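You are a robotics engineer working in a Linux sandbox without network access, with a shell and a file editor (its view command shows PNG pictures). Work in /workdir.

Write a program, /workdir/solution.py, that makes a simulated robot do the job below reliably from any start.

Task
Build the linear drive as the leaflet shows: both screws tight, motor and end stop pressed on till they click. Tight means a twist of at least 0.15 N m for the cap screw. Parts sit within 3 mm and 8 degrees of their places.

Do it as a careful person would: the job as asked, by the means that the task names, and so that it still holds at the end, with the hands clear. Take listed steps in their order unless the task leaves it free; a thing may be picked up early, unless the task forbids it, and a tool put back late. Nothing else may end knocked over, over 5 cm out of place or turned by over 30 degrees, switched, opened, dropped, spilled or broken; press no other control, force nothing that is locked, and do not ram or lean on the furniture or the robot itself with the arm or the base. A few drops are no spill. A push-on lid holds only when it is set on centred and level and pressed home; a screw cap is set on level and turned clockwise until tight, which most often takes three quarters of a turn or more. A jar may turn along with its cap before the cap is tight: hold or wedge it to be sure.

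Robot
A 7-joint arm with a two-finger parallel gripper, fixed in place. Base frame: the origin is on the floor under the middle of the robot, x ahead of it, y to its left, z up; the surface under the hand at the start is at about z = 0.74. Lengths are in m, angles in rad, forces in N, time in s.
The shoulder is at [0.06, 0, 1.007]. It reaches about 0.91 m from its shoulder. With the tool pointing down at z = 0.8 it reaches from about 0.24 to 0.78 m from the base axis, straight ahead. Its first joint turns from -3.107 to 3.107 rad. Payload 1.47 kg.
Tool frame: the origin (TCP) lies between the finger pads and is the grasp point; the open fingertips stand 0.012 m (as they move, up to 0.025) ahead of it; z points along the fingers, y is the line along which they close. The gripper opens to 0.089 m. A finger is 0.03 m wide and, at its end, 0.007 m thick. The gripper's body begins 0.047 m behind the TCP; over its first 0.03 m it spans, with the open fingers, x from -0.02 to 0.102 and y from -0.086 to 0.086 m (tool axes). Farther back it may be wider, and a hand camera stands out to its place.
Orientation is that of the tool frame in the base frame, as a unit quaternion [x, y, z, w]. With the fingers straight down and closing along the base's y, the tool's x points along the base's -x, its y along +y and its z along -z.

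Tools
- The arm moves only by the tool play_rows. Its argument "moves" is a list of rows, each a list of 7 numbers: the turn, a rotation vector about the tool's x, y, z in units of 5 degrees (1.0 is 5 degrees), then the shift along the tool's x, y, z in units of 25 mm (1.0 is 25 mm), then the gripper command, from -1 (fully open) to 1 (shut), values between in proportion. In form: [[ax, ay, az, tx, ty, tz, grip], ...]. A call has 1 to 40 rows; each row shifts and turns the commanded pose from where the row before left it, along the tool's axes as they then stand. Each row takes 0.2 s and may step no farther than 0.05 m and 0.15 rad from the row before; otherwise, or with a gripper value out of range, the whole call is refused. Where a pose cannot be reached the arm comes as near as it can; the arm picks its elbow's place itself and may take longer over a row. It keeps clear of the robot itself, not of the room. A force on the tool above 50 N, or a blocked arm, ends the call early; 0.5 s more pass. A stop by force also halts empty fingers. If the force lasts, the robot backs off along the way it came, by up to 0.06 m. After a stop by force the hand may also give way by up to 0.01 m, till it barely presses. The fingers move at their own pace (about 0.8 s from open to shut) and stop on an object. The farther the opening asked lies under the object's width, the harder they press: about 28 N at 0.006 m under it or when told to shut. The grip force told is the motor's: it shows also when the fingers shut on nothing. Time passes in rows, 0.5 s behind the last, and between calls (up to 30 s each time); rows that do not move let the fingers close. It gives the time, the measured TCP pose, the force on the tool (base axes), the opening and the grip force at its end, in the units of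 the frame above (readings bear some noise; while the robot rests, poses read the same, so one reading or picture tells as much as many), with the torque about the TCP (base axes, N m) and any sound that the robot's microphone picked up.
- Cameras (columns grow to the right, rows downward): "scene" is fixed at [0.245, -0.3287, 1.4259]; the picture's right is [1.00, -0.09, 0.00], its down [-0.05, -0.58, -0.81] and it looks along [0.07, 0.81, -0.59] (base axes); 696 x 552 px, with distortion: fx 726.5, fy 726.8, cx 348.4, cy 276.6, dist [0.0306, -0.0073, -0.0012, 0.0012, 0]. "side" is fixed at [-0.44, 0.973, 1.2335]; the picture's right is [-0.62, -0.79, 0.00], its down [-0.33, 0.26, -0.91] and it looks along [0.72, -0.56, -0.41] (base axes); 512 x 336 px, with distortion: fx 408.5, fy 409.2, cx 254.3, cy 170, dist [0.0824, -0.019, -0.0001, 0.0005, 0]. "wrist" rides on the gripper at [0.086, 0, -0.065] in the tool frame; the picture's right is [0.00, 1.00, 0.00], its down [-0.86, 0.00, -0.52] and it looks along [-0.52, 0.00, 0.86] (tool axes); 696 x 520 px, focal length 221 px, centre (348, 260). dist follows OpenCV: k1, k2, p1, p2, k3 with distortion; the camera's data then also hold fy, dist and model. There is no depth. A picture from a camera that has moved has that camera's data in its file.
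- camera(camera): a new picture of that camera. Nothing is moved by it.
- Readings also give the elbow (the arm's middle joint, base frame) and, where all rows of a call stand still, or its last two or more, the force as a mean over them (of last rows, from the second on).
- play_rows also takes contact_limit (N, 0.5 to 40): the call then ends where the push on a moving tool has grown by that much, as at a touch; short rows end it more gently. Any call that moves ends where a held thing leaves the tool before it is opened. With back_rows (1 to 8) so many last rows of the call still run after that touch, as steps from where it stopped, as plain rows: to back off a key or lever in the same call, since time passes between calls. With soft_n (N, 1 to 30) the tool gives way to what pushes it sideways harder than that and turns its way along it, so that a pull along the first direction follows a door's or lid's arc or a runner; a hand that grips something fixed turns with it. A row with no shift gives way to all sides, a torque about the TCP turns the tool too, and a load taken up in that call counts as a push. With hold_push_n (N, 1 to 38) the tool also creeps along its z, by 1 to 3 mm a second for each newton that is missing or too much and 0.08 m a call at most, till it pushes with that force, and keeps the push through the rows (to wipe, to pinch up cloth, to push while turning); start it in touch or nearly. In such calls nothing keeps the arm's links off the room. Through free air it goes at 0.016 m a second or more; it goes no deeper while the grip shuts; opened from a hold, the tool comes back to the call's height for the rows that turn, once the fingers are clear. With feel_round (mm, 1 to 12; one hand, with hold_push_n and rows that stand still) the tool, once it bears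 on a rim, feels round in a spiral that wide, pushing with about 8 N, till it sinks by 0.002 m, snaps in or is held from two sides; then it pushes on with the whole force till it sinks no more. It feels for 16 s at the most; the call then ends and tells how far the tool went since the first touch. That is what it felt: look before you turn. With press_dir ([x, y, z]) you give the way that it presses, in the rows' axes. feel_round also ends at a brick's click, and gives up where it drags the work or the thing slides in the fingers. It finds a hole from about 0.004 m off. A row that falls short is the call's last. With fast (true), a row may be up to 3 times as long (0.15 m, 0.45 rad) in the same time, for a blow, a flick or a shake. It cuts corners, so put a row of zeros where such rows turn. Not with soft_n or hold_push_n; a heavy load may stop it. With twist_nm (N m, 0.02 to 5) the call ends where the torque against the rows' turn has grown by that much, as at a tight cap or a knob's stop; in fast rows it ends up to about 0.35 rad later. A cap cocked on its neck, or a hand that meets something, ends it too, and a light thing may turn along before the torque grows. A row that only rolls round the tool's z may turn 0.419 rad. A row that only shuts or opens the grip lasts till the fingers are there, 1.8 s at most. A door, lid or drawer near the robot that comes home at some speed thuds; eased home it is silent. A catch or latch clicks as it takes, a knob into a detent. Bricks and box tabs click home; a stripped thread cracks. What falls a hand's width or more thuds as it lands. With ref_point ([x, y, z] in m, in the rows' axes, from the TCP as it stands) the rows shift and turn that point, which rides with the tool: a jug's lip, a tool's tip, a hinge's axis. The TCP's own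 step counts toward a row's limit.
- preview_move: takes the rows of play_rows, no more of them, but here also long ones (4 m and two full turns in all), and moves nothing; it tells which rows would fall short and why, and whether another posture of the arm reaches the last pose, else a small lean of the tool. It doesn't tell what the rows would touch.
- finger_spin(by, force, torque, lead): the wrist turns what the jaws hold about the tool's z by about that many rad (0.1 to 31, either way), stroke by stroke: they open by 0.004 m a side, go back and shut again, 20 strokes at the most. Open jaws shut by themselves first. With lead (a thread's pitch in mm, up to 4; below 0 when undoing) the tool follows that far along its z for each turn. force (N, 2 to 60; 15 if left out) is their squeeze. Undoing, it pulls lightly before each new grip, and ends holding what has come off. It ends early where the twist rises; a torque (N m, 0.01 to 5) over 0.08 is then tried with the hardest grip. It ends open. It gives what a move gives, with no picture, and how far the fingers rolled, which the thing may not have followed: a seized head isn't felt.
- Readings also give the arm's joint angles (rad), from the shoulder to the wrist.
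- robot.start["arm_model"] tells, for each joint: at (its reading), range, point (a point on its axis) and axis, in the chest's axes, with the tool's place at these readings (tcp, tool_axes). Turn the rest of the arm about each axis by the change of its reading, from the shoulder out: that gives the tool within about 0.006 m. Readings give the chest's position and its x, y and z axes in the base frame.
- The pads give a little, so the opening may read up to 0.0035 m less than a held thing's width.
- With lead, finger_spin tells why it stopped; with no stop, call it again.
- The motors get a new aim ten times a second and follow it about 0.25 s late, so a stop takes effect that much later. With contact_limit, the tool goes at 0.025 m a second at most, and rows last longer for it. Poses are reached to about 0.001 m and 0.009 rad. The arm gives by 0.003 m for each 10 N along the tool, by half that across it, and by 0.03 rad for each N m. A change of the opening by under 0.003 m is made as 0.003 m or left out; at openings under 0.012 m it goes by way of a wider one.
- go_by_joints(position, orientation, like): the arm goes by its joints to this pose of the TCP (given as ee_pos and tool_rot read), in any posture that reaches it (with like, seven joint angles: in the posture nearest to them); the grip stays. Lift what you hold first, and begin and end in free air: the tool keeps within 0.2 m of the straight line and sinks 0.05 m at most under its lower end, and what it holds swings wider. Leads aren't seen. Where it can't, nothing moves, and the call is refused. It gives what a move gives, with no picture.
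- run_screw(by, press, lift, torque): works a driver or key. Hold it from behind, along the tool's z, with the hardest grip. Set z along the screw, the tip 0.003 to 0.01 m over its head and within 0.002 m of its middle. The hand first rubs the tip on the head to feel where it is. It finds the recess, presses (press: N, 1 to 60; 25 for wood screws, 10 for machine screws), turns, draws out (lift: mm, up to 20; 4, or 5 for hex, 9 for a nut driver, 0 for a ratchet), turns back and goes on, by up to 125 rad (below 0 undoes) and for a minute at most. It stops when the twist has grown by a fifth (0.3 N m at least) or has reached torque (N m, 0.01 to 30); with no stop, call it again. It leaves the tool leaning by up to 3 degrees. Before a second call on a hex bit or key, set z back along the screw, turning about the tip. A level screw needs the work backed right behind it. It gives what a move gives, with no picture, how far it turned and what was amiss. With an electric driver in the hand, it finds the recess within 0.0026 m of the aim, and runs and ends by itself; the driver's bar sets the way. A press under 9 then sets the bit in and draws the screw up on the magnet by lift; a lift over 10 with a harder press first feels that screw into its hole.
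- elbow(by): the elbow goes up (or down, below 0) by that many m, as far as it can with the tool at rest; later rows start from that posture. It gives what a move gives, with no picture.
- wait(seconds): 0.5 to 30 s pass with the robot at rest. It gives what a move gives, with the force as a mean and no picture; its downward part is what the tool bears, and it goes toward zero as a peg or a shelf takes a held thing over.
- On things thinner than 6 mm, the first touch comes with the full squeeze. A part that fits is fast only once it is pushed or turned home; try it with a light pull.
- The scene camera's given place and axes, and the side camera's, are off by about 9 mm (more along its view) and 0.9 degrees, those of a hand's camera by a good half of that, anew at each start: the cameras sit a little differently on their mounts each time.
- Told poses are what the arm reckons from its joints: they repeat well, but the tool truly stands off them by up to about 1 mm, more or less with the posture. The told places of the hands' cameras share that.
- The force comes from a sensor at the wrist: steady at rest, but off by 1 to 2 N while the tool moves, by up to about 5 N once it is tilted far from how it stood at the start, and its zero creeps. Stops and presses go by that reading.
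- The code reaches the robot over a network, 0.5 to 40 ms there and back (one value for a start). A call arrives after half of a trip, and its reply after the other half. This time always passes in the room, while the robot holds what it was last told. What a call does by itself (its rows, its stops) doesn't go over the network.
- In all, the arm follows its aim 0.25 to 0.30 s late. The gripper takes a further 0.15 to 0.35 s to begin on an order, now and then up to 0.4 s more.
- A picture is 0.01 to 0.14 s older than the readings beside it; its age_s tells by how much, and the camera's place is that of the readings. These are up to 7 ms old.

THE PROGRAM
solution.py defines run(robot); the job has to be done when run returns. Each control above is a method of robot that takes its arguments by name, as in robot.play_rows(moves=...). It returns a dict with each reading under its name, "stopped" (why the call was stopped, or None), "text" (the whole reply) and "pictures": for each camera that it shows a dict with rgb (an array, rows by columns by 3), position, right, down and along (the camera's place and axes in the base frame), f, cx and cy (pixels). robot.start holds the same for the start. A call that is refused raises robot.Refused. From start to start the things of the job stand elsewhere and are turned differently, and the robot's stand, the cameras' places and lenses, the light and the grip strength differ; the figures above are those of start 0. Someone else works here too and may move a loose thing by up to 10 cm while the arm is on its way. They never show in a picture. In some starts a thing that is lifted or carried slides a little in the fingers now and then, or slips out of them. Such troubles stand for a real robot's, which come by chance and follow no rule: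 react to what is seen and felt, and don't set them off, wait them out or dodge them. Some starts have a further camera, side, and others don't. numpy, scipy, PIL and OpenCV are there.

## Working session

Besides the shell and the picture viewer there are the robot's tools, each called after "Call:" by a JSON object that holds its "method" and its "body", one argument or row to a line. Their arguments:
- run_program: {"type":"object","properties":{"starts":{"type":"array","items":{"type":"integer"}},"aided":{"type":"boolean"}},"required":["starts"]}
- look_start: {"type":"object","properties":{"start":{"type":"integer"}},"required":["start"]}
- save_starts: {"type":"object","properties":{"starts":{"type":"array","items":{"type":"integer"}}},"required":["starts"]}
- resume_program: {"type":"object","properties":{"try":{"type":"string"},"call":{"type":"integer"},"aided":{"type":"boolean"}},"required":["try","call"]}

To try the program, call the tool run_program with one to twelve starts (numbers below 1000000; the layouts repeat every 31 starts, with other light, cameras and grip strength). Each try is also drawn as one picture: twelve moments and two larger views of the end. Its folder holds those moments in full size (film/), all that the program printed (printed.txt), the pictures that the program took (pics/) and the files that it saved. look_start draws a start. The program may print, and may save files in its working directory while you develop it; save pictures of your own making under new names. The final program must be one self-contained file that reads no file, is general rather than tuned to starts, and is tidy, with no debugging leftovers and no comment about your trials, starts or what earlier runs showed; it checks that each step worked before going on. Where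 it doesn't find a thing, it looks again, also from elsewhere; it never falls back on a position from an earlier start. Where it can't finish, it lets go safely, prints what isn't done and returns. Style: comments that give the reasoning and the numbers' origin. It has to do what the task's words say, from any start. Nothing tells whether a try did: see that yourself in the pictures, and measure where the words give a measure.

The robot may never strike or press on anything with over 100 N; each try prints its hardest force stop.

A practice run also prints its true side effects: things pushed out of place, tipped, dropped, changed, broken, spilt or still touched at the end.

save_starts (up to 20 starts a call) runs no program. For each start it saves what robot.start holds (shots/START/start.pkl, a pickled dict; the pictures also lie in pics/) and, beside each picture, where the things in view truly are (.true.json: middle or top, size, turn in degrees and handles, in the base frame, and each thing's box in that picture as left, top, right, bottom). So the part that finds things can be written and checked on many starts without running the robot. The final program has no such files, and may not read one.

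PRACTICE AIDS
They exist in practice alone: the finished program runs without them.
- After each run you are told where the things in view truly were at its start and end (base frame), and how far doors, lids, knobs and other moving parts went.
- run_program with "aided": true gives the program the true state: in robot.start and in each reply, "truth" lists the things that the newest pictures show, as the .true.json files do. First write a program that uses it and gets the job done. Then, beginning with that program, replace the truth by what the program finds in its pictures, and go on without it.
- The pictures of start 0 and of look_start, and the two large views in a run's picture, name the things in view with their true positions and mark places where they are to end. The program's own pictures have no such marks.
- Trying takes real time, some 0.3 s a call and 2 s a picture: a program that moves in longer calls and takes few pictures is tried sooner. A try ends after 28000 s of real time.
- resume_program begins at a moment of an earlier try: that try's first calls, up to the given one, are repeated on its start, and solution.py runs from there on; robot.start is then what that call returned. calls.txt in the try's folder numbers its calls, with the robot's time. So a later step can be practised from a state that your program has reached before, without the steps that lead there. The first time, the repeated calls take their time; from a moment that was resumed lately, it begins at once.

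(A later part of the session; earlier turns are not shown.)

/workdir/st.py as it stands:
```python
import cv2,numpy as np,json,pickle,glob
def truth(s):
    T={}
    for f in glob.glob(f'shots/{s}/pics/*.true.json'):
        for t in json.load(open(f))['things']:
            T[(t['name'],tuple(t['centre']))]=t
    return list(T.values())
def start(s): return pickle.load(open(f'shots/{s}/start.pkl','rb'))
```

```bash
cd /workdir; python3 -c "
from st import *
rel={}
for s in range(31):
    d=start(s);T=truth(s)
    names=sorted(t['name'] for t in T)
    g=lambda n:([t for t in T if t['name']==n]+[None])[0]
    h=g('gear housing');k=g('tee handled hex key');sp=g('short threaded spindle')
    print(s,d['ee_pos'],d['tool_rot'],d['chest position'][2],list(d['pictures'])[2:],len(T),h and (h['centre'],h['yaw']),k and (k['centre'],k['yaw']),sp and (sp['centre'],sp['yaw']),d['pictures']['wrist']['f'],d['pictures']['wrist']['rgb'].shape[:2])
    if s==0: n0=names
    elif names!=n0: print('    ',set(names)^set(n0))
    if not h: continue
    a=np.radians(h['yaw']);R=np.array([[np.cos(a),np.sin(a)],[-np.sin(a),np.cos(a)]])
    for t in T:
        p=R@(np.array(t['centre'][:2])-h['centre'][:2])
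        rel.setdefault(t['name'],[]).append([*p,t['centre'][2]-h['centre'][2],(t['yaw']-h['yaw']+180)%360-180,np.hypot(t['centre'][0]-.06,t['centre'][1]),*t['size'],t['tilt']])
np.set_printoptions(precision=3,suppress=True,linewidth=200)
for k,v in rel.items():
    v=np.array(v);print(k,len(v));print('  ',v.min(0));print('  ',v.max(0))
"
```

```text
0 [0.201, 0.3245, 1.0155] [0.0, 1.0, 0.0, 0.0] 1.0069 ['side'] 16 ([0.339, 0.481, 0.77], -45.0) ([0.495, 0.276, 0.798], -45.0) ([0.495, 0.41, 0.835], -45.0) 220.8 (520, 696)
1 [0.3964, -0.0332, 1.1017] [0.0, 1.0, 0.0, 0.0] 1.007 ['side'] 15 None ([0.566, 0.276, 0.798], -45.0) ([0.566, 0.41, 0.835], -45.0) 220.8 (520, 696)
     {'gear housing'}
2 [0.3769, 0.1077, 1.0967] [0.0, 1.0, 0.0, 0.001] 1.007 ['side'] 15 None ([0.495, 0.276, 0.798], -45.0) ([0.495, 0.41, 0.835], -45.0) 220.8 (520, 696)
     {'gear housing'}
3 [0.4565, 0.0748, 1.0043] [0.0, 1.0, 0.0, 0.0] 1.0069 ['side'] 16 ([0.41, 0.41, 0.77], -45.0) ([0.566, 0.205, 0.798], -45.0) ([0.566, 0.339, 0.835], -45.0) 220.8 (520, 696)
4 [0.3778, 0.3776, 1.0738] [-0.001, 1.0, 0.0, 0.0] 1.007 ['side'] 16 ([0.41, 0.481, 0.77], -45.0) ([0.566, 0.276, 0.798], -45.0) ([0.566, 0.41, 0.835], -45.0) 220.8 (520, 696)
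5 [0.4112, 0.3407, 1.0371] [0.0, 1.0, 0.0, 0.0] 1.0069 ['side'] 16 ([0.339, 0.481, 0.77], -45.0) ([0.495, 0.276, 0.798], -45.0) ([0.495, 0.41, 0.835], -45.0) 220.8 (520, 696)
6 [0.3941, -0.2849, 1.0598] [0.0, 1.0, 0.0, 0.0] 1.007 ['side'] 16 ([0.53, 0.0, 0.77], -90.0) ([0.495, -0.255, 0.798], -90.0) ([0.59, -0.16, 0.835], -90.0) 220.8 (520, 696)
7 [0.3085, 0.2802, 0.9995] [0.0, 1.0, 0.0, 0.0] 1.0069 ['side'] 16 ([0.304, 0.516, 0.77], -45.0) ([0.46, 0.311, 0.798], -45.0) ([0.46, 0.445, 0.835], -45.0) 220.8 (520, 696)
8 [0.157, 0.3443, 1.0583] [0.0, 1.0, 0.0, 0.0] 1.0069 ['side'] 16 ([0.375, 0.445, 0.77], -45.0) ([0.53, 0.24, 0.798], -45.0) ([0.53, 0.375, 0.835], -45.0) 220.8 (520, 696)
9 [0.0069, 0.408, 1.0728] [0.0, 1.0, -0.001, 0.0] 1.007 ['side'] 14 None None ([0.495, 0.41, 0.835], -45.0) 220.8 (520, 696)
     {'gear housing', 'tee handled hex key'}
10 [0.1965, 0.3622, 1.0093] [0.0, 1.0, 0.001, 0.0] 1.007 ['side'] 16 ([0.375, 0.445, 0.77], -45.0) ([0.53, 0.24, 0.798], -45.0) ([0.53, 0.375, 0.835], -45.0) 220.8 (520, 696)
11 [0.2537, 0.4342, 1.0146] [0.0, 1.0, 0.0, 0.0] 1.0069 ['side'] 16 ([0.445, 0.516, 0.77], -45.0) ([0.601, 0.311, 0.798], -45.0) ([0.601, 0.445, 0.835], -45.0) 220.8 (520, 696)
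12 [0.0066, 0.4382, 1.0312] [0.0, 1.0, -0.001, 0.0] 1.007 ['side'] 15 ([0.304, 0.516, 0.77], -45.0) None ([0.46, 0.445, 0.835], -45.0) 220.8 (520, 696)
     {'tee handled hex key'}
13 [0.1425, 0.4128, 1.0672] [0.0, 1.0, 0.0, 0.0] 1.0071 ['side'] 16 ([0.339, 0.552, 0.77], -45.0) ([0.495, 0.346, 0.798], -45.0) ([0.495, 0.481, 0.835], -45.0) 220.8 (520, 696)
14 [0.0561, 0.3975, 1.0729] [0.0, 1.0, 0.0, 0.0] 1.007 ['side'] 15 ([0.304, 0.587, 0.77], -45.0) None ([0.46, 0.516, 0.835], -45.0) 220.8 (520, 696)
     {'tee handled hex key'}
15 [0.1781, 0.3167, 1.0222] [0.0, 1.0, 0.0, 0.0] 1.0069 ['side'] 16 ([0.375, 0.445, 0.77], -45.0) ([0.53, 0.24, 0.798], -45.0) ([0.53, 0.375, 0.835], -45.0) 220.8 (520, 696)
16 [0.0007, 0.4609, 1.028] [-0.001, 1.0, 0.0, 0.0] 1.007 ['side'] 14 None None ([0.566, 0.41, 0.835], -45.0) 220.8 (520, 696)
     {'gear housing', 'tee handled hex key'}
17 [0.2987, 0.4104, 1.0168] [0.0, 1.0, 0.0, 0.0] 1.0071 ['side'] 15 ([0.53, 0.2, 0.77], -90.0) None ([0.59, 0.04, 0.835], -90.0) 220.8 (520, 696)
     {'tee handled hex key'}
18 [0.1904, 0.4876, 1.0972] [0.002, 1.0, 0.001, 0.0] 1.007 ['side'] 16 ([0.269, 0.552, 0.77], -45.0) ([0.424, 0.346, 0.798], -45.0) ([0.424, 0.481, 0.835], -45.0) 220.8 (520, 696)
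19 [0.4353, 0.2723, 1.1003] [0.0, 1.0, 0.0, 0.0] 1.007 ['side'] 16 ([0.63, 0.2, 0.77], -90.0) ([0.595, -0.055, 0.798], -90.0) ([0.69, 0.04, 0.835], -90.0) 220.8 (520, 696)
20 [0.1711, 0.475, 1.0094] [0.0, 1.0, 0.0, 0.0] 1.0071 ['side'] 16 ([0.375, 0.516, 0.77], -45.0) ([0.53, 0.311, 0.798], -45.0) ([0.53, 0.445, 0.835], -45.0) 220.8 (520, 696)
21 [0.4522, 0.0964, 1.0688] [-0.001, 1.0, -0.001, 0.0] 1.0069 ['side'] 16 ([0.53, 0.05, 0.77], -90.0) ([0.495, -0.205, 0.798], -90.0) ([0.59, -0.11, 0.835], -90.0) 220.8 (520, 696)
22 [0.2608, 0.4313, 1.0473] [-0.001, 1.0, 0.0, 0.0] 1.007 ['side'] 15 ([0.53, 0.3, 0.77], -90.0) None ([0.59, 0.14, 0.835], -90.0) 220.8 (520, 696)
     {'tee handled hex key'}
23 [0.3727, 0.2553, 1.0708] [0.0, 1.0, -0.001, 0.0] 1.0068 ['side'] 16 ([0.339, 0.481, 0.77], -45.0) ([0.495, 0.276, 0.798], -45.0) ([0.495, 0.41, 0.835], -45.0) 220.8 (520, 696)
24 [0.4268, -0.0276, 1.066] [0.0, 1.0, 0.0, 0.0] 1.0067 ['side'] 15 None ([0.601, 0.24, 0.798], -45.0) ([0.601, 0.375, 0.835], -45.0) 220.8 (520, 696)
     {'gear housing'}
25 [0.4098, 0.2426, 1.053] [0.0, 1.0, 0.0, 0.0] 1.007 ['side'] 16 ([0.339, 0.481, 0.77], -45.0) ([0.495, 0.276, 0.798], -45.0) ([0.495, 0.41, 0.835], -45.0) 220.8 (520, 696)
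26 [0.4208, 0.2543, 1.0633] [0.0, 1.0, 0.0, 0.0] 1.007 ['side'] 16 ([0.41, 0.481, 0.77], -45.0) ([0.566, 0.276, 0.798], -45.0) ([0.566, 0.41, 0.835], -45.0) 220.8 (520, 696)
27 [0.428, 0.2467, 1.0678] [0.001, 1.0, 0.0, 0.001] 1.0069 ['side'] 16 ([0.41, 0.481, 0.77], -45.0) ([0.566, 0.276, 0.798], -45.0) ([0.566, 0.41, 0.835], -45.0) 220.8 (520, 696)
28 [0.0043, 0.4646, 1.0152] [0.0, 1.0, 0.0, 0.0] 1.007 ['side'] 15 ([0.339, 0.481, 0.77], -45.0) None ([0.495, 0.41, 0.835], -45.0) 220.8 (520, 696)
     {'tee handled hex key'}
29 [0.4085, 0.1046, 1.1026] [0.0, 1.0, 0.001, 0.001] 1.0071 ['side'] 16 ([0.53, 0.15, 0.77], -90.0) ([0.495, -0.105, 0.798], -90.0) ([0.59, -0.01, 0.835], -90.0) 220.8 (520, 696)
30 [0.4017, 0.3379, 1.0464] [0.0, 1.0, 0.0, 0.0] 1.007 ['side'] 16 ([0.339, 0.481, 0.77], -45.0) ([0.495, 0.276, 0.798], -45.0) ([0.495, 0.41, 0.835], -45.0) 220.8 (520, 696)
small black ball bearing 26
   [  -0.349   -0.23    -0.025 -176.       0.362    0.035    0.035    0.011    0.   ]
   [  0.166   0.155  -0.025 176.      0.72    0.035   0.035   0.011   0.   ]
white gear wheel 26
   [  -0.378   -0.208   -0.019 -176.       0.397    0.075    0.075    0.023    0.   ]
   [ -0.079   0.105  -0.019 178.      0.73    0.075   0.075   0.023   0.   ]
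brass pinion 26
   [  -0.332   -0.224   -0.018 -173.       0.304    0.04     0.039    0.024    0.   ]
   [  0.148   0.157  -0.018 165.      0.751   0.04    0.039   0.024   0.   ]
short threaded spindle 26
   [0.159 0.059 0.065 0.    0.53  0.02  0.02  0.18  0.   ]
   [0.161 0.06  0.065 0.    0.701 0.02  0.02  0.18  0.   ]
blue housing cover 26
   [  -0.393   -0.075   -0.022 -173.       0.627    0.136    0.096    0.016    0.   ]
   [ -0.175   0.124  -0.022 175.      0.823   0.136   0.096   0.016   0.   ]
large orange ball bearing 26
   [  -0.332   -0.24    -0.024 -177.       0.276    0.042    0.042    0.012    0.   ]
   [  0.078   0.129  -0.024 160.      0.685   0.042   0.042   0.012   0.   ]
red buffer ring 26
   [  -0.371   -0.233   -0.025 -144.       0.288    0.046    0.046    0.01     0.   ]
   [  0.263   0.123  -0.025 178.      0.668   0.046   0.046   0.01    0.   ]
bronze half nut 52
   [  -0.348   -0.235   -0.017 -179.       0.286    0.015    0.03     0.026    0.   ]
   [  0.393   0.225  -0.017 170.      0.768   0.015   0.03    0.026   0.   ]
green nut carriage 26
   [  -0.129   -0.231   -0.013 -144.       0.337    0.04     0.056    0.034    0.   ]
   [  0.398   0.15   -0.013 163.      0.703   0.04    0.056   0.034   0.   ]
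cap screw 52
   [  -0.062   -0.231   -0.025 -178.       0.315    0.013    0.013    0.021    0.   ]
   [  0.402   0.245  -0.013 178.      0.805   0.013   0.013   0.021  89.   ]
yellow end stop 26
   [  -0.243   -0.218   -0.021 -180.       0.358    0.026    0.026    0.018    0.   ]
   [  0.358   0.212  -0.021 151.      0.832   0.026   0.026   0.018   0.   ]
black motor 26
   [  -0.122   -0.206    0.008 -156.       0.339    0.037    0.037    0.076    0.   ]
   [  0.394   0.243   0.008 165.      0.785   0.037   0.037   0.076   0.   ]
gear housing 26
   [0.    0.    0.    0.    0.47  0.136 0.096 0.05  0.   ]
   [0.    0.    0.    0.    0.644 0.136 0.096 0.05  0.   ]
tee handled hex key 21
   [ 0.255 -0.036  0.028  0.     0.447  0.076  0.018  0.108  0.   ]
   [ 0.256 -0.035  0.028  0.     0.624  0.076  0.018  0.108  0.   ]
```

```bash
cd /workdir; python3 -c "
from st import *
for s in range(31):
    T=truth(s)
    sp=[t for t in T if t['name']=='short threaded spindle'][0]
    a=np.radians(sp['yaw']);R=np.array([[np.cos(a),np.sin(a)],[-np.sin(a),np.cos(a)]])
    print(s,[(np.round(R@(np.array(t['centre'][:2])-sp['centre'][:2])+[.16,.06],3).tolist(),t['centre'][2],t['tilt'],t['foot_top_z']) for t in T if t['name']=='cap screw'], [ (t['name'],t['tilt']) for t in T if t['tilt'] and t['name']!='cap screw'])
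"
```

```text
0 [([-0.062, 0.125], 0.75, 0, [0.74, 0.761]), ([0.115, 0.125], 0.75, 0, [0.74, 0.761])] []
1 [([0.082, -0.118], 0.75, 0, [0.74, 0.761]), ([0.047, -0.226], 0.75, 0, [0.74, 0.761])] []
2 [([0.067, -0.091], 0.75, 0, [0.74, 0.761]), ([0.106, -0.22], 0.75, 0, [0.74, 0.761])] []
3 [([0.116, -0.231], 0.75, 0, [0.74, 0.761]), ([0.283, -0.224], 0.75, 0, [0.74, 0.761])] []
4 [([0.166, -0.071], 0.75, 0, [0.74, 0.761]), ([0.021, -0.124], 0.75, 0, [0.74, 0.761])] []
5 [([0.034, 0.124], 0.75, 0, [0.74, 0.761]), ([0.108, -0.116], 0.75, 0, [0.74, 0.761])] []
6 [([0.33, 0.15], 0.75, 0, [0.74, 0.761]), ([0.157, 0.007], 0.75, 0, [0.74, 0.761])] []
7 [([0.032, -0.163], 0.75, 0, [0.74, 0.761]), ([0.108, 0.039], 0.745, 75, [0.735, 0.756])] []
8 [([0.286, -0.175], 0.75, 0, [0.74, 0.761]), ([0.403, 0.025], 0.75, 0, [0.74, 0.761])] []
9 [([-0.071, -0.204], 0.75, 0, [0.74, 0.761]), ([0.317, 0.158], 0.75, 0, [0.74, 0.761])] []
10 [([0.15, -0.186], 0.75, 0, [0.74, 0.761]), ([0.217, -0.146], 0.75, 0, [0.74, 0.761])] []
11 [([0.088, 0.128], 0.75, 0, [0.74, 0.761]), ([0.291, 0.027], 0.746, 89, [0.738, 0.754])] []
12 [([0.175, 0.192], 0.75, 0, [0.74, 0.761]), ([0.158, 0.245], 0.75, 0, [0.74, 0.761])] []
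13 [([0.043, -0.231], 0.75, 0, [0.74, 0.761]), ([0.096, -0.136], 0.75, 0, [0.74, 0.761])] []
14 [([0.313, -0.144], 0.75, 0, [0.74, 0.761]), ([0.004, -0.159], 0.75, 0, [0.74, 0.761])] []
15 [([0.111, 0.16], 0.75, 0, [0.74, 0.761]), ([0.201, -0.209], 0.75, 0, [0.74, 0.761])] []
16 [([-0.077, -0.156], 0.75, 0, [0.74, 0.761]), ([0.269, -0.209], 0.75, 0, [0.74, 0.761])] []
17 [([0.099, 0.149], 0.75, 0, [0.74, 0.761]), ([0.082, 0.117], 0.75, 0, [0.74, 0.761])] []
18 [([0.181, 0.223], 0.75, 0, [0.74, 0.761]), ([0.161, 0.164], 0.75, 0, [0.74, 0.761])] []
19 [([0.063, -0.214], 0.75, 0, [0.74, 0.761]), ([0.354, -0.091], 0.75, 0, [0.74, 0.761])] []
20 [([0.042, -0.191], 0.75, 0, [0.74, 0.761]), ([0.143, -0.05], 0.75, 0, [0.74, 0.761])] []
21 [([0.241, 0.14], 0.75, 0, [0.74, 0.761]), ([0.018, -0.09], 0.75, 0, [0.74, 0.761])] []
22 [([0.32, 0.032], 0.75, 0, [0.74, 0.761]), ([0.302, -0.109], 0.757, 3, [0.746, 0.768])] []
23 [([0.261, 0.191], 0.75, 0, [0.74, 0.761]), ([0.266, 0.112], 0.75, 0, [0.74, 0.761])] []
24 [([0.267, -0.139], 0.75, 0, [0.74, 0.761]), ([-0.027, -0.182], 0.75, 0, [0.74, 0.761])] []
25 [([0.12, 0.2], 0.75, 0, [0.74, 0.761]), ([0.111, -0.149], 0.75, 0, [0.74, 0.761])] []
26 [([0.197, -0.167], 0.75, 0, [0.74, 0.761]), ([0.26, -0.231], 0.75, 0, [0.74, 0.761])] []
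27 [([0.158, 0.215], 0.75, 0, [0.74, 0.761]), ([0.155, -0.02], 0.75, 0, [0.74, 0.761])] []
28 [([0.065, 0.138], 0.75, 0, [0.74, 0.761]), ([0.086, 0.09], 0.75, 0, [0.74, 0.761])] []
29 [([0.288, 0.212], 0.75, 0, [0.74, 0.761]), ([0.315, -0.151], 0.75, 0, [0.74, 0.761])] []
30 [([0.079, -0.103], 0.75, 0, [0.74, 0.761]), ([0.094, -0.024], 0.755, 0, [0.745, 0.766])] []
```

View /workdir/v/sc6.png

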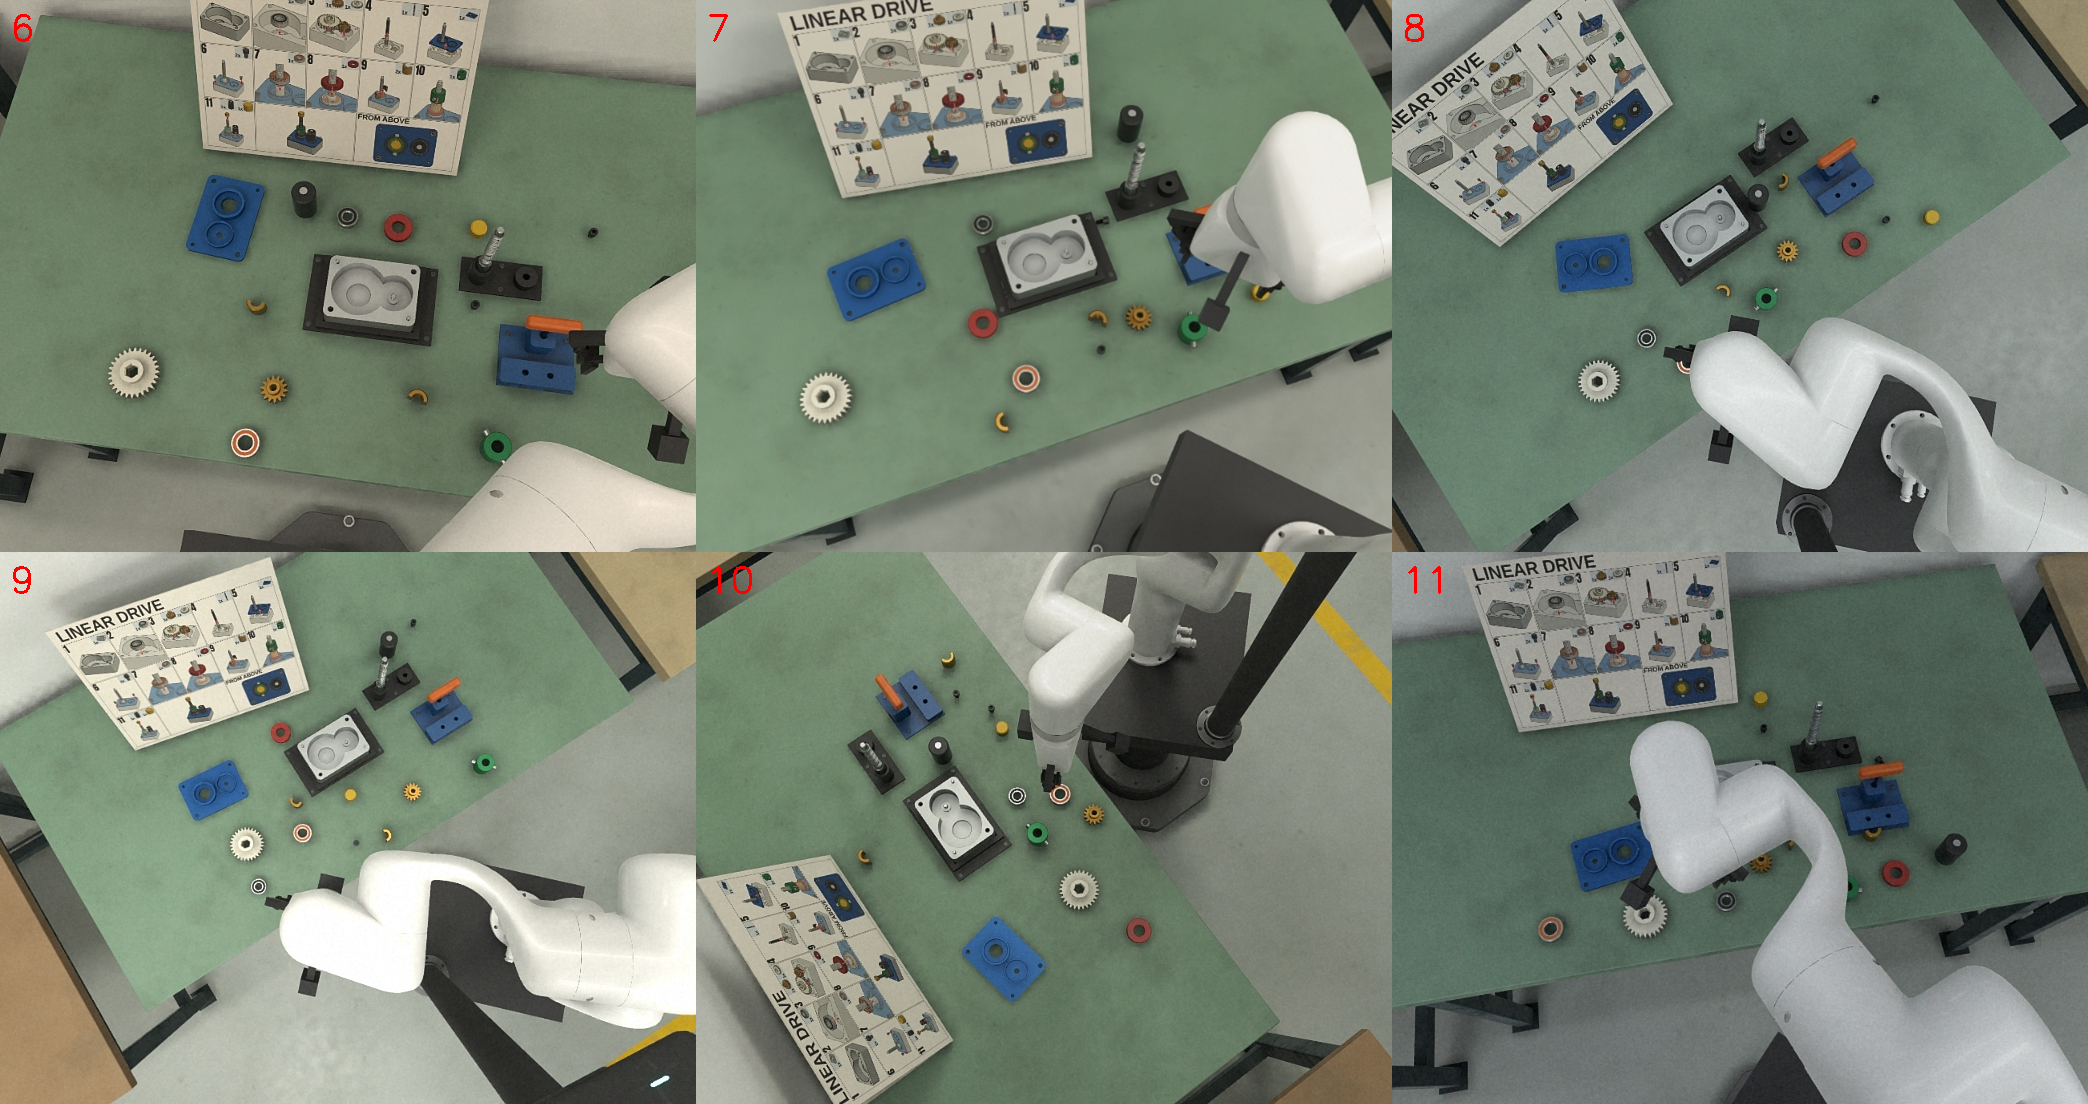

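```bash
cd /workdir; cat > solution.py <<'E'
import numpy as np, os, time, sys, pickle
from scipy.spatial.transform import Rotation as Rot
def down(yaw, tilt=0.0):
    # tool x at heading yaw
    x=np.array([np.cos(yaw),np.sin(yaw),0]);z=np.array([0,0,-1.]);R=np.c_[x,np.cross(z,x),z]
    return R@Rot.from_rotvec([0,tilt,0]).as_matrix()
class A:
    def __init__(s,r): s.r=r; s.last=r.start; s.g=-1
    def pose(s): return np.array(s.last['ee_pos']),Rot.from_quat(s.last['tool_rot']).as_matrix()
    def go(s,p,R,g=None):
        if g is not None: s.g=g
        p0,R0=s.pose(); p=np.array(p)
        rv=Rot.from_matrix(R0.T@R).as_rotvec()
        n=int(max(1,np.ceil(np.linalg.norm(p-p0)/.045),np.ceil(np.linalg.norm(rv)/.14)))
        rows=[];Rc=R0
        for i in range(n):
            rows.append([*(rv/n/np.radians(5)),*(Rc.T@(p-p0)/n/.025),s.g]); Rc=Rc@Rot.from_rotvec(rv/n).as_matrix()
        t=time.time()
        s.last=s.r.play_rows(moves=rows)
        p1,R1=s.pose()
        print('go',n,round(time.time()-t,2),np.round((p1-p)*1000,2),np.round(Rot.from_matrix(R.T@R1).as_rotvec(),4),s.last['stopped'],list(s.last.get('pictures',{})),s.last['joint angles'])
    def pic(s,c='wrist'):
        t=time.time();d=s.r.camera(camera=c);print('pic',round(time.time()-t,2),list(d));return d
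def run(robot):
    print(os.getcwd(),os.listdir('.'),os.path.exists('/workdir/st.py'),os.cpu_count(),sys.version)
    print([m for m in dir(robot) if not m.startswith('_')])
    a=A(robot)
    H=np.array([.339,.481,0]);ya=np.radians(-45)
    ex=np.array([np.cos(ya),np.sin(ya),0]);ey=np.array([-np.sin(ya),np.cos(ya),0]);ez=np.array([0,0,1.])
    P=lambda x,y,z:H+x*ex+y*ey+z*ez
    y0=ya-np.pi/2
    a.go(P(0,0,1.0),down(y0)); print(a.last['text']); print(a.last)
    d=a.pic(); print(d['text'])
    a.go(P(0,0.0,.86),down(y0)); a.pic();a.pic('scene');a.pic('side')
    a.go(P(0,0.0,.825),down(y0),1); a.pic();a.pic('scene');a.pic('side')
    a.go(P(0,0.0,1.0),down(y0),-1)
    for x in (0,-.1,-.2):
        a.go(P(x,0.1,.98),down(y0,-.6)); a.pic()
    for x in (-.2,-.1,0):
        a.go(P(x,0.09,.89),down(y0,-.4)); a.pic()
    a.go(P(0,0.0,1.0),down(y0),-1)
E
```

```text
(no output)
```

Call:
{"method": "run_program", "body": {
  "starts": [0],
  "aided": true
}}

```text
start 0: the program ran to its end; ended at 18 s after 24 calls; force stops 0; side effects: none; picture: runs/003_start0/film.png
truly, at the start (base frame, m): small black ball bearing middle [0.001, 0.637, 0.745], turned -68.0 degrees; white gear wheel middle [0.156, 0.513, 0.751], turned -1.0 degrees; brass pinion middle [0.182, 0.39, 0.752], turned -76.0 degrees; short threaded spindle middle [0.495, 0.41, 0.835], turned -45.0 degrees; blue housing cover middle [0.13, 0.697, 0.748], turned -103.0 degrees; large orange ball bearing middle [0.077, 0.569, 0.746], turned -134.0 degrees; red buffer ring middle [0.274, 0.251, 0.745], turned 35.0 degrees; bronze half nut middle [0.097, 0.397, 0.753], turned 125.0 degrees; bronze half nut middle [0.269, 0.409, 0.753], turned -129.0 degrees; green nut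 carriage middle [0.576, 0.434, 0.757], turned -151.0 degrees; cap screw middle [0.384, 0.613, 0.75], turned 138.0 degrees; cap screw middle [0.509, 0.488, 0.75], turned -147.0 degrees; yellow end stop middle [0.641, 0.4, 0.749], turned -142.0 degrees; black motor middle [0.448, 0.499, 0.778], turned 179.0 degrees; gear housing middle [0.339, 0.481, 0.77], turned -45.0 degrees; tee handled hex key middle [0.495, 0.276, 0.798], turned -45.0 degrees
truly, at the end (base frame, m): small black ball bearing middle [0.001, 0.637, 0.745], turned -68.0 degrees; white gear wheel middle [0.156, 0.513, 0.751], turned -1.0 degrees; brass pinion middle [0.182, 0.39, 0.752], turned -76.0 degrees; short threaded spindle middle [0.495, 0.41, 0.835], turned -45.0 degrees; blue housing cover middle [0.13, 0.697, 0.748], turned -103.0 degrees; large orange ball bearing middle [0.077, 0.569, 0.746], turned -134.0 degrees; red buffer ring middle [0.274, 0.251, 0.745], turned 35.0 degrees; bronze half nut middle [0.097, 0.397, 0.753], turned 125.0 degrees; bronze half nut middle [0.269, 0.409, 0.753], turned -129.0 degrees; green nut carriage middle [0.576, 0.434, 0.757], turned -151.0 degrees; cap screw middle [0.384, 0.613, 0.75], turned 138.0 degrees; cap screw middle [0.509, 0.488, 0.75], turned -147.0 degrees; yellow end stop middle [0.641, 0.4, 0.749], turned -142.0 degrees; black motor middle [0.448, 0.499, 0.778], turned 179.0 degrees; gear housing middle [0.339, 0.481, 0.77], turned -45.0 degrees; tee handled hex key middle [0.495, 0.276, 0.798], turned -45.0 degrees
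'name': 'yellow end stop', 'centre': [0.641, 0.4, 0.749], 'size': [0.026, 0.026, 0.018], 'yaw': -142.0, 'tilt': 0, 'foot_top_z': [0.74, 0.758]}, {'name': 'black motor', 'centre': [0.448, 0.499, 0.778], 'size': [0.037, 0.037, 0.076], 'yaw': 179.0, 'tilt': 0, 'foot_top_z': [0.74, 0.816]}, {'name': 'gear housing', 'centre': [0.339, 0.481, 0.77], 'size': [0.136, 0.096, 0.05], 'yaw': -45.0, 'tilt': 0, 'foot_top_z': [0.745, 0.795]}, {'name': 'tee handled hex key', 'centre': [0.495, 0.276, 0.798], 'size': [0.076, 0.018, 0.108], 'yaw': -45.0, 'tilt': 0, 'foot_top_z': [0.744, 0.852]}], 'pictures': {}}
pic 0.72 ['stopped', 'text', 'taken', 'truth', 'pictures']
taken
go 4 0.52 [0.  0.5 0.5] [-0.0037 -0.0015 -0.0005] None [] [1.138, 0.4, -0.105, 1.834, 0.056, 0.908, -2.92]
pic 0.62 ['stopped', 'text', 'taken', 'truth', 'pictures']
pic 0.85 ['stopped', 'text', 'taken', 'truth', 'pictures']
pic 0.58 ['stopped', 'text', 'taken', 'truth', 'pictures']
go 1 0.43 [-0.5 -0.4 -0.3] [ 0.0003  0.0045 -0.0005] None [] [1.127, 0.457, -0.091, 1.861, 0.056, 0.829, -2.918]
pic 0.6 ['stopped', 'text', 'taken', 'truth', 'pictures']
pic 0.76 ['stopped', 'text', 'taken', 'truth', 'pictures']
pic 0.37 ['stopped', 'text', 'taken', 'truth', 'pictures']
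go 4 0.54 [-0.2 -0.8 -1. ] [-0.0014 -0.0071  0.004 ] None [] [1.147, 0.267, -0.119, 1.616, 0.031, 1.253, -2.899]
go 5 0.51 [0.59 0.49 0.3 ] [0.0001 0.0112 0.0003] None [] [1.185, 0.279, -0.173, 1.89, -0.223, 0.414, -2.716]
pic 0.65 ['stopped', 'text', 'taken', 'truth', 'pictures']
go 3 0.59 [ 0.1  -0.32  0.4 ] [-0.003  -0.0034 -0.0003] None [] [1.382, 0.38, -0.223, 1.745, -0.312, 0.485, -2.494]
pic 0.53 ['stopped', 'text', 'taken', 'truth', 'pictures']
go 3 0.55 [-0.49  0.27 -0.8 ] [ 0.0017 -0.006  -0.0026] None [] [1.494, 0.546, -0.199, 1.48, -0.36, 0.632, -2.34]
pic 0.77 ['stopped', 'text', 'taken', 'truth', 'pictures']
go 2 0.57 [ 0.48 -0.56  0.9 ] [0.0017 0.0038 0.0047] None [] [1.388, 0.686, -0.079, 1.412, -0.234, 0.717, -2.436]
pic 0.55 ['stopped', 'text', 'taken', 'truth', 'pictures']
go 3 0.61 [-1.23  1.65 -0.3 ] [-0.0008  0.001  -0.002 ] None [] [1.267, 0.531, -0.094, 1.679, -0.197, 0.574, -2.587]
pic 0.52 ['stopped', 'text', 'taken', 'truth', 'pictures']
go 3 0.5 [ 0.66 -0.74 -0.6 ] [-0.0004  0.0008 -0.0002] None [] [1.075, 0.426, -0.056, 1.85, -0.15, 0.482, -2.78]
pic 0.57 ['stopped', 'text', 'taken', 'truth', 'pictures']
go 4 1.04 [-0.3 -0.3  0.2] [-0.0018 -0.0008 -0.0005] None [] [1.052, 0.272, -0.009, 1.6, 0.003, 1.269, -2.887]
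```

```bash
cd /workdir; ls runs/003_start0 runs/003_start0/*/; head -c 2200 runs/003_start0/printed.txt; echo; cat runs/003_start0/calls.txt | head -5; cat runs/003_start0/pics/*wrist.json | head -c 600
```

```text
runs/003_start0:
calls.txt
film
film.png
pics
printed.txt
solution.py

runs/003_start0/film/:
00_0s.png
01_0s.png
02_3s.png
03_3s.png
04_5s.png
05_5s.png
06_11s.png
07_11s.png
08_16s.png
09_16s.png
10_18s.png
11_18s.png

runs/003_start0/pics/:
000_scene.json
000_scene.png
000_side.json
000_side.png
000_wrist.json
000_wrist.png
002_wrist.json
002_wrist.png
004_wrist.json
004_wrist.png
005_scene.json
005_scene.png
006_side.json
006_side.png
008_wrist.json
008_wrist.png
009_scene.json
009_scene.png
010_side.json
010_side.png
013_wrist.json
013_wrist.png
015_wrist.json
015_wrist.png
018_wrist.json
018_wrist.png
020_wrist.json
020_wrist.png
022_wrist.json
022_wrist.png
024_wrist.json
024_wrist.png
/workdir/runs/003_start0 ['.link', 'solution.py', 'printed.txt', 'pics'] True 2 3.13.15 (main, Aug  5 2026, 12:25:43) [GCC 15.3.0]
['Refused', 'start']
go 6 0.92 [-0.4  0.5 -0.5] [ 0.0045 -0.0003 -0.0023] None [] [1.133, 0.278, -0.099, 1.597, 0.026, 1.269, -2.901]
time_s: 2.0
ee_pos: [0.3386, 0.4815, 0.9995]
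tool_rot: [-0.384, 0.924, -0.002, 0.001]
ft_force: [-0.3, 0.3, 0.0]
ft_torque: [-0.04, -0.03, 0.0]
gripper_width: 0.0887
finger_force: 0.2
joint angles: [1.133, 0.278, -0.099, 1.597, 0.026, 1.269, -2.901]
elbow: [0.1199, 0.116, 1.274]
joints allow a turn about the tool's z of: [6.283, -0.175]
chest position: [0.0001, -0.0001, 1.0069]
chest axes: [[1.0, 0.0, 0.0001], [0.0, 1.0, 0.0], [-0.0001, 0.0, 1.0]]
{'stopped': None, 'text': "time_s: 2.0\nee_pos: [0.3386, 0.4815, 0.9995]\ntool_rot: [-0.384, 0.924, -0.002, 0.001]\nft_force: [-0.3, 0.3, 0.0]\nft_torque: [-0.04, -0.03, 0.0]\ngripper_width: 0.0887\nfinger_force: 0.2\njoint angles: [1.133, 0.278, -0.099, 1.597, 0.026, 1.269, -2.901]\nelbow: [0.1199, 0.116, 1.274]\njoints allow a turn about the tool's z of: [6.283, -0.175]\nchest position: [0.0001, -0.0001, 1.0069]\nchest axes: [[1.0, 0.0, 0.0001], [0.0, 1.0, 0.0], [-0.0001, 0.0, 1.0]]", 'time_s': 2.0, 'ee_pos': [0.3386, 0.4815, 0.9995], 'tool_rot': [-0.384, 0.924, -0.002, 0.001], 'ft_force': [-0.3, 0.3, 0.0], 'ft_torque': [-0.04, -0.03, 0.0], 'gripper_width': 0.0887, 'finger_force': 0.2, 'joint angles': [1.133, 0.278, -0.099, 1.597, 0.026, 1.269, -2.901], 'elbow': [0.1199, 0.116, 1.274], "joints allow a turn about the tool's z of": [6.283, -0.175], 'chest position': [0.0001, -0.0001, 1.0069], 'chest axes': [[1.0, 0.0, 0.0001], [0.0, 1.0, 0.0], [-0.0001, 0.0, 1.0]], 'truth': [{'name': 'small black ball bearing', 'centre': [0.001, 0.637, 0.745], 'size': [0.035, 0.035, 0.011], 'yaw': -68.0, 'tilt': 0, 'foot_top_z': [0.74, 0.751]}, {'name': 'white gear wheel', 'centre': [0.156, 0.513, 0.751], 'size': [0.075, 0.075, 0.023], 'yaw': -1.0, 'tilt': 0, 'foot_top_z': [0.74, 0.763]}, {'name': 'brass pinion', 'centre': [0.182, 0.39, 0.752], 'size': [0.04, 0.039, 0.024], 'yaw': -76.0,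 'tilt': 0, 'foot_top_z': [0.74, 0.764]}, {'name': 'short threaded spindle', 'centre': [0.
1 2.0 s play_rows
2 2.0 s camera
3 3.4 s play_rows
4 3.4 s camera
5 3.4 s camera
{"position": [0.1149, 0.3252, 1.0798], "right": [-0.0003, 1.0, -0.0006], "down": [0.8558, 0.0005, 0.5172], "along": [0.5172, -0.0003, -0.8558], "f": 220.8, "cx": 348.0, "cy": 260.0, "age_s": 0.045}{"position": [0.2778, 0.4211, 1.064], "right": [-0.7091, 0.7051, -0.0035], "down": [0.602, 0.6081, 0.5176], "along": [0.3671, 0.3649, -0.8556], "f": 220.8, "cx": 348.0, "cy": 260.0, "age_s": 0.05}{"position": [0.2782, 0.4206, 0.9246], "right": [-0.7071, 0.7071, 0.0027], "down": [0.6059, 0.604, 0.5179], "along": [0.3646, 0.3678, -0.8555], "f": 220.8, "cx": 348.0, "cy": 260.0, "age_s": 0.044}{"position
```

View /workdir/runs/003_start0/film.png

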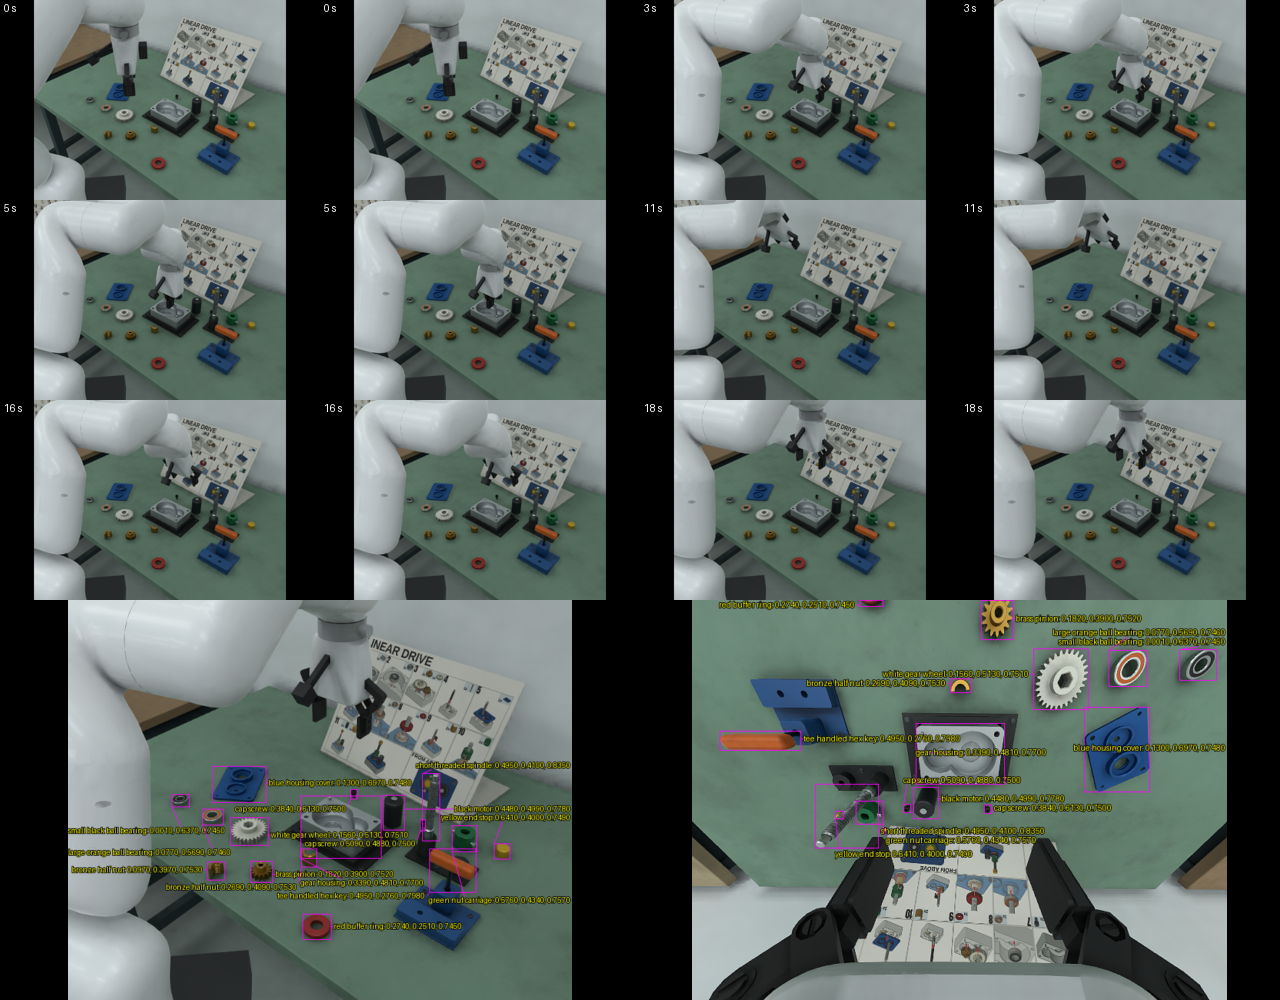

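```bash
cd /workdir; cat > mont.py <<'E'
import sys,cv2,numpy as np
def mont(files,out,cols=2,scale=1.0,rot=False,crop=None):
    ims=[]
    for f in files:
        im=cv2.imread(f) if isinstance(f,str) else f
        if crop: im=im[crop[1]:crop[3],crop[0]:crop[2]]
        if rot: im=im[::-1,::-1].copy()
        im=cv2.resize(im,None,fx=scale,fy=scale,interpolation=cv2.INTER_CUBIC if scale>1 else cv2.INTER_AREA)
        if isinstance(f,str): cv2.putText(im,f.split('/')[-1][:-4],(5,15),0,.5,(0,0,255),1)
        ims.append(im)
    h=max(i.shape[0] for i in ims);w=max(i.shape[1] for i in ims)
    rows=-(-len(ims)//cols);o=np.zeros((rows*h,cols*w,3),np.uint8)
    for k,i in enumerate(ims): o[k//cols*h:k//cols*h+i.shape[0],k%cols*w:k%cols*w+i.shape[1]]=i
    cv2.imwrite(out,o)
if __name__=='__main__':
    mont(sys.argv[3:],'v/m.png',int(sys.argv[1]),float(sys.argv[2]))
E
python3 -c "
from mont import *
d='runs/003_start0/pics/'
mont([d+f'{i:03d}_wrist.png' for i in (13,15,18,20,22,24)],'v/a.png',3,1,True)
mont([d+f for f in ('004_wrist.png','008_wrist.png','009_scene.png','010_side.png')],'v/b.png',2,1.2)
"
```

```text
(no output)
```

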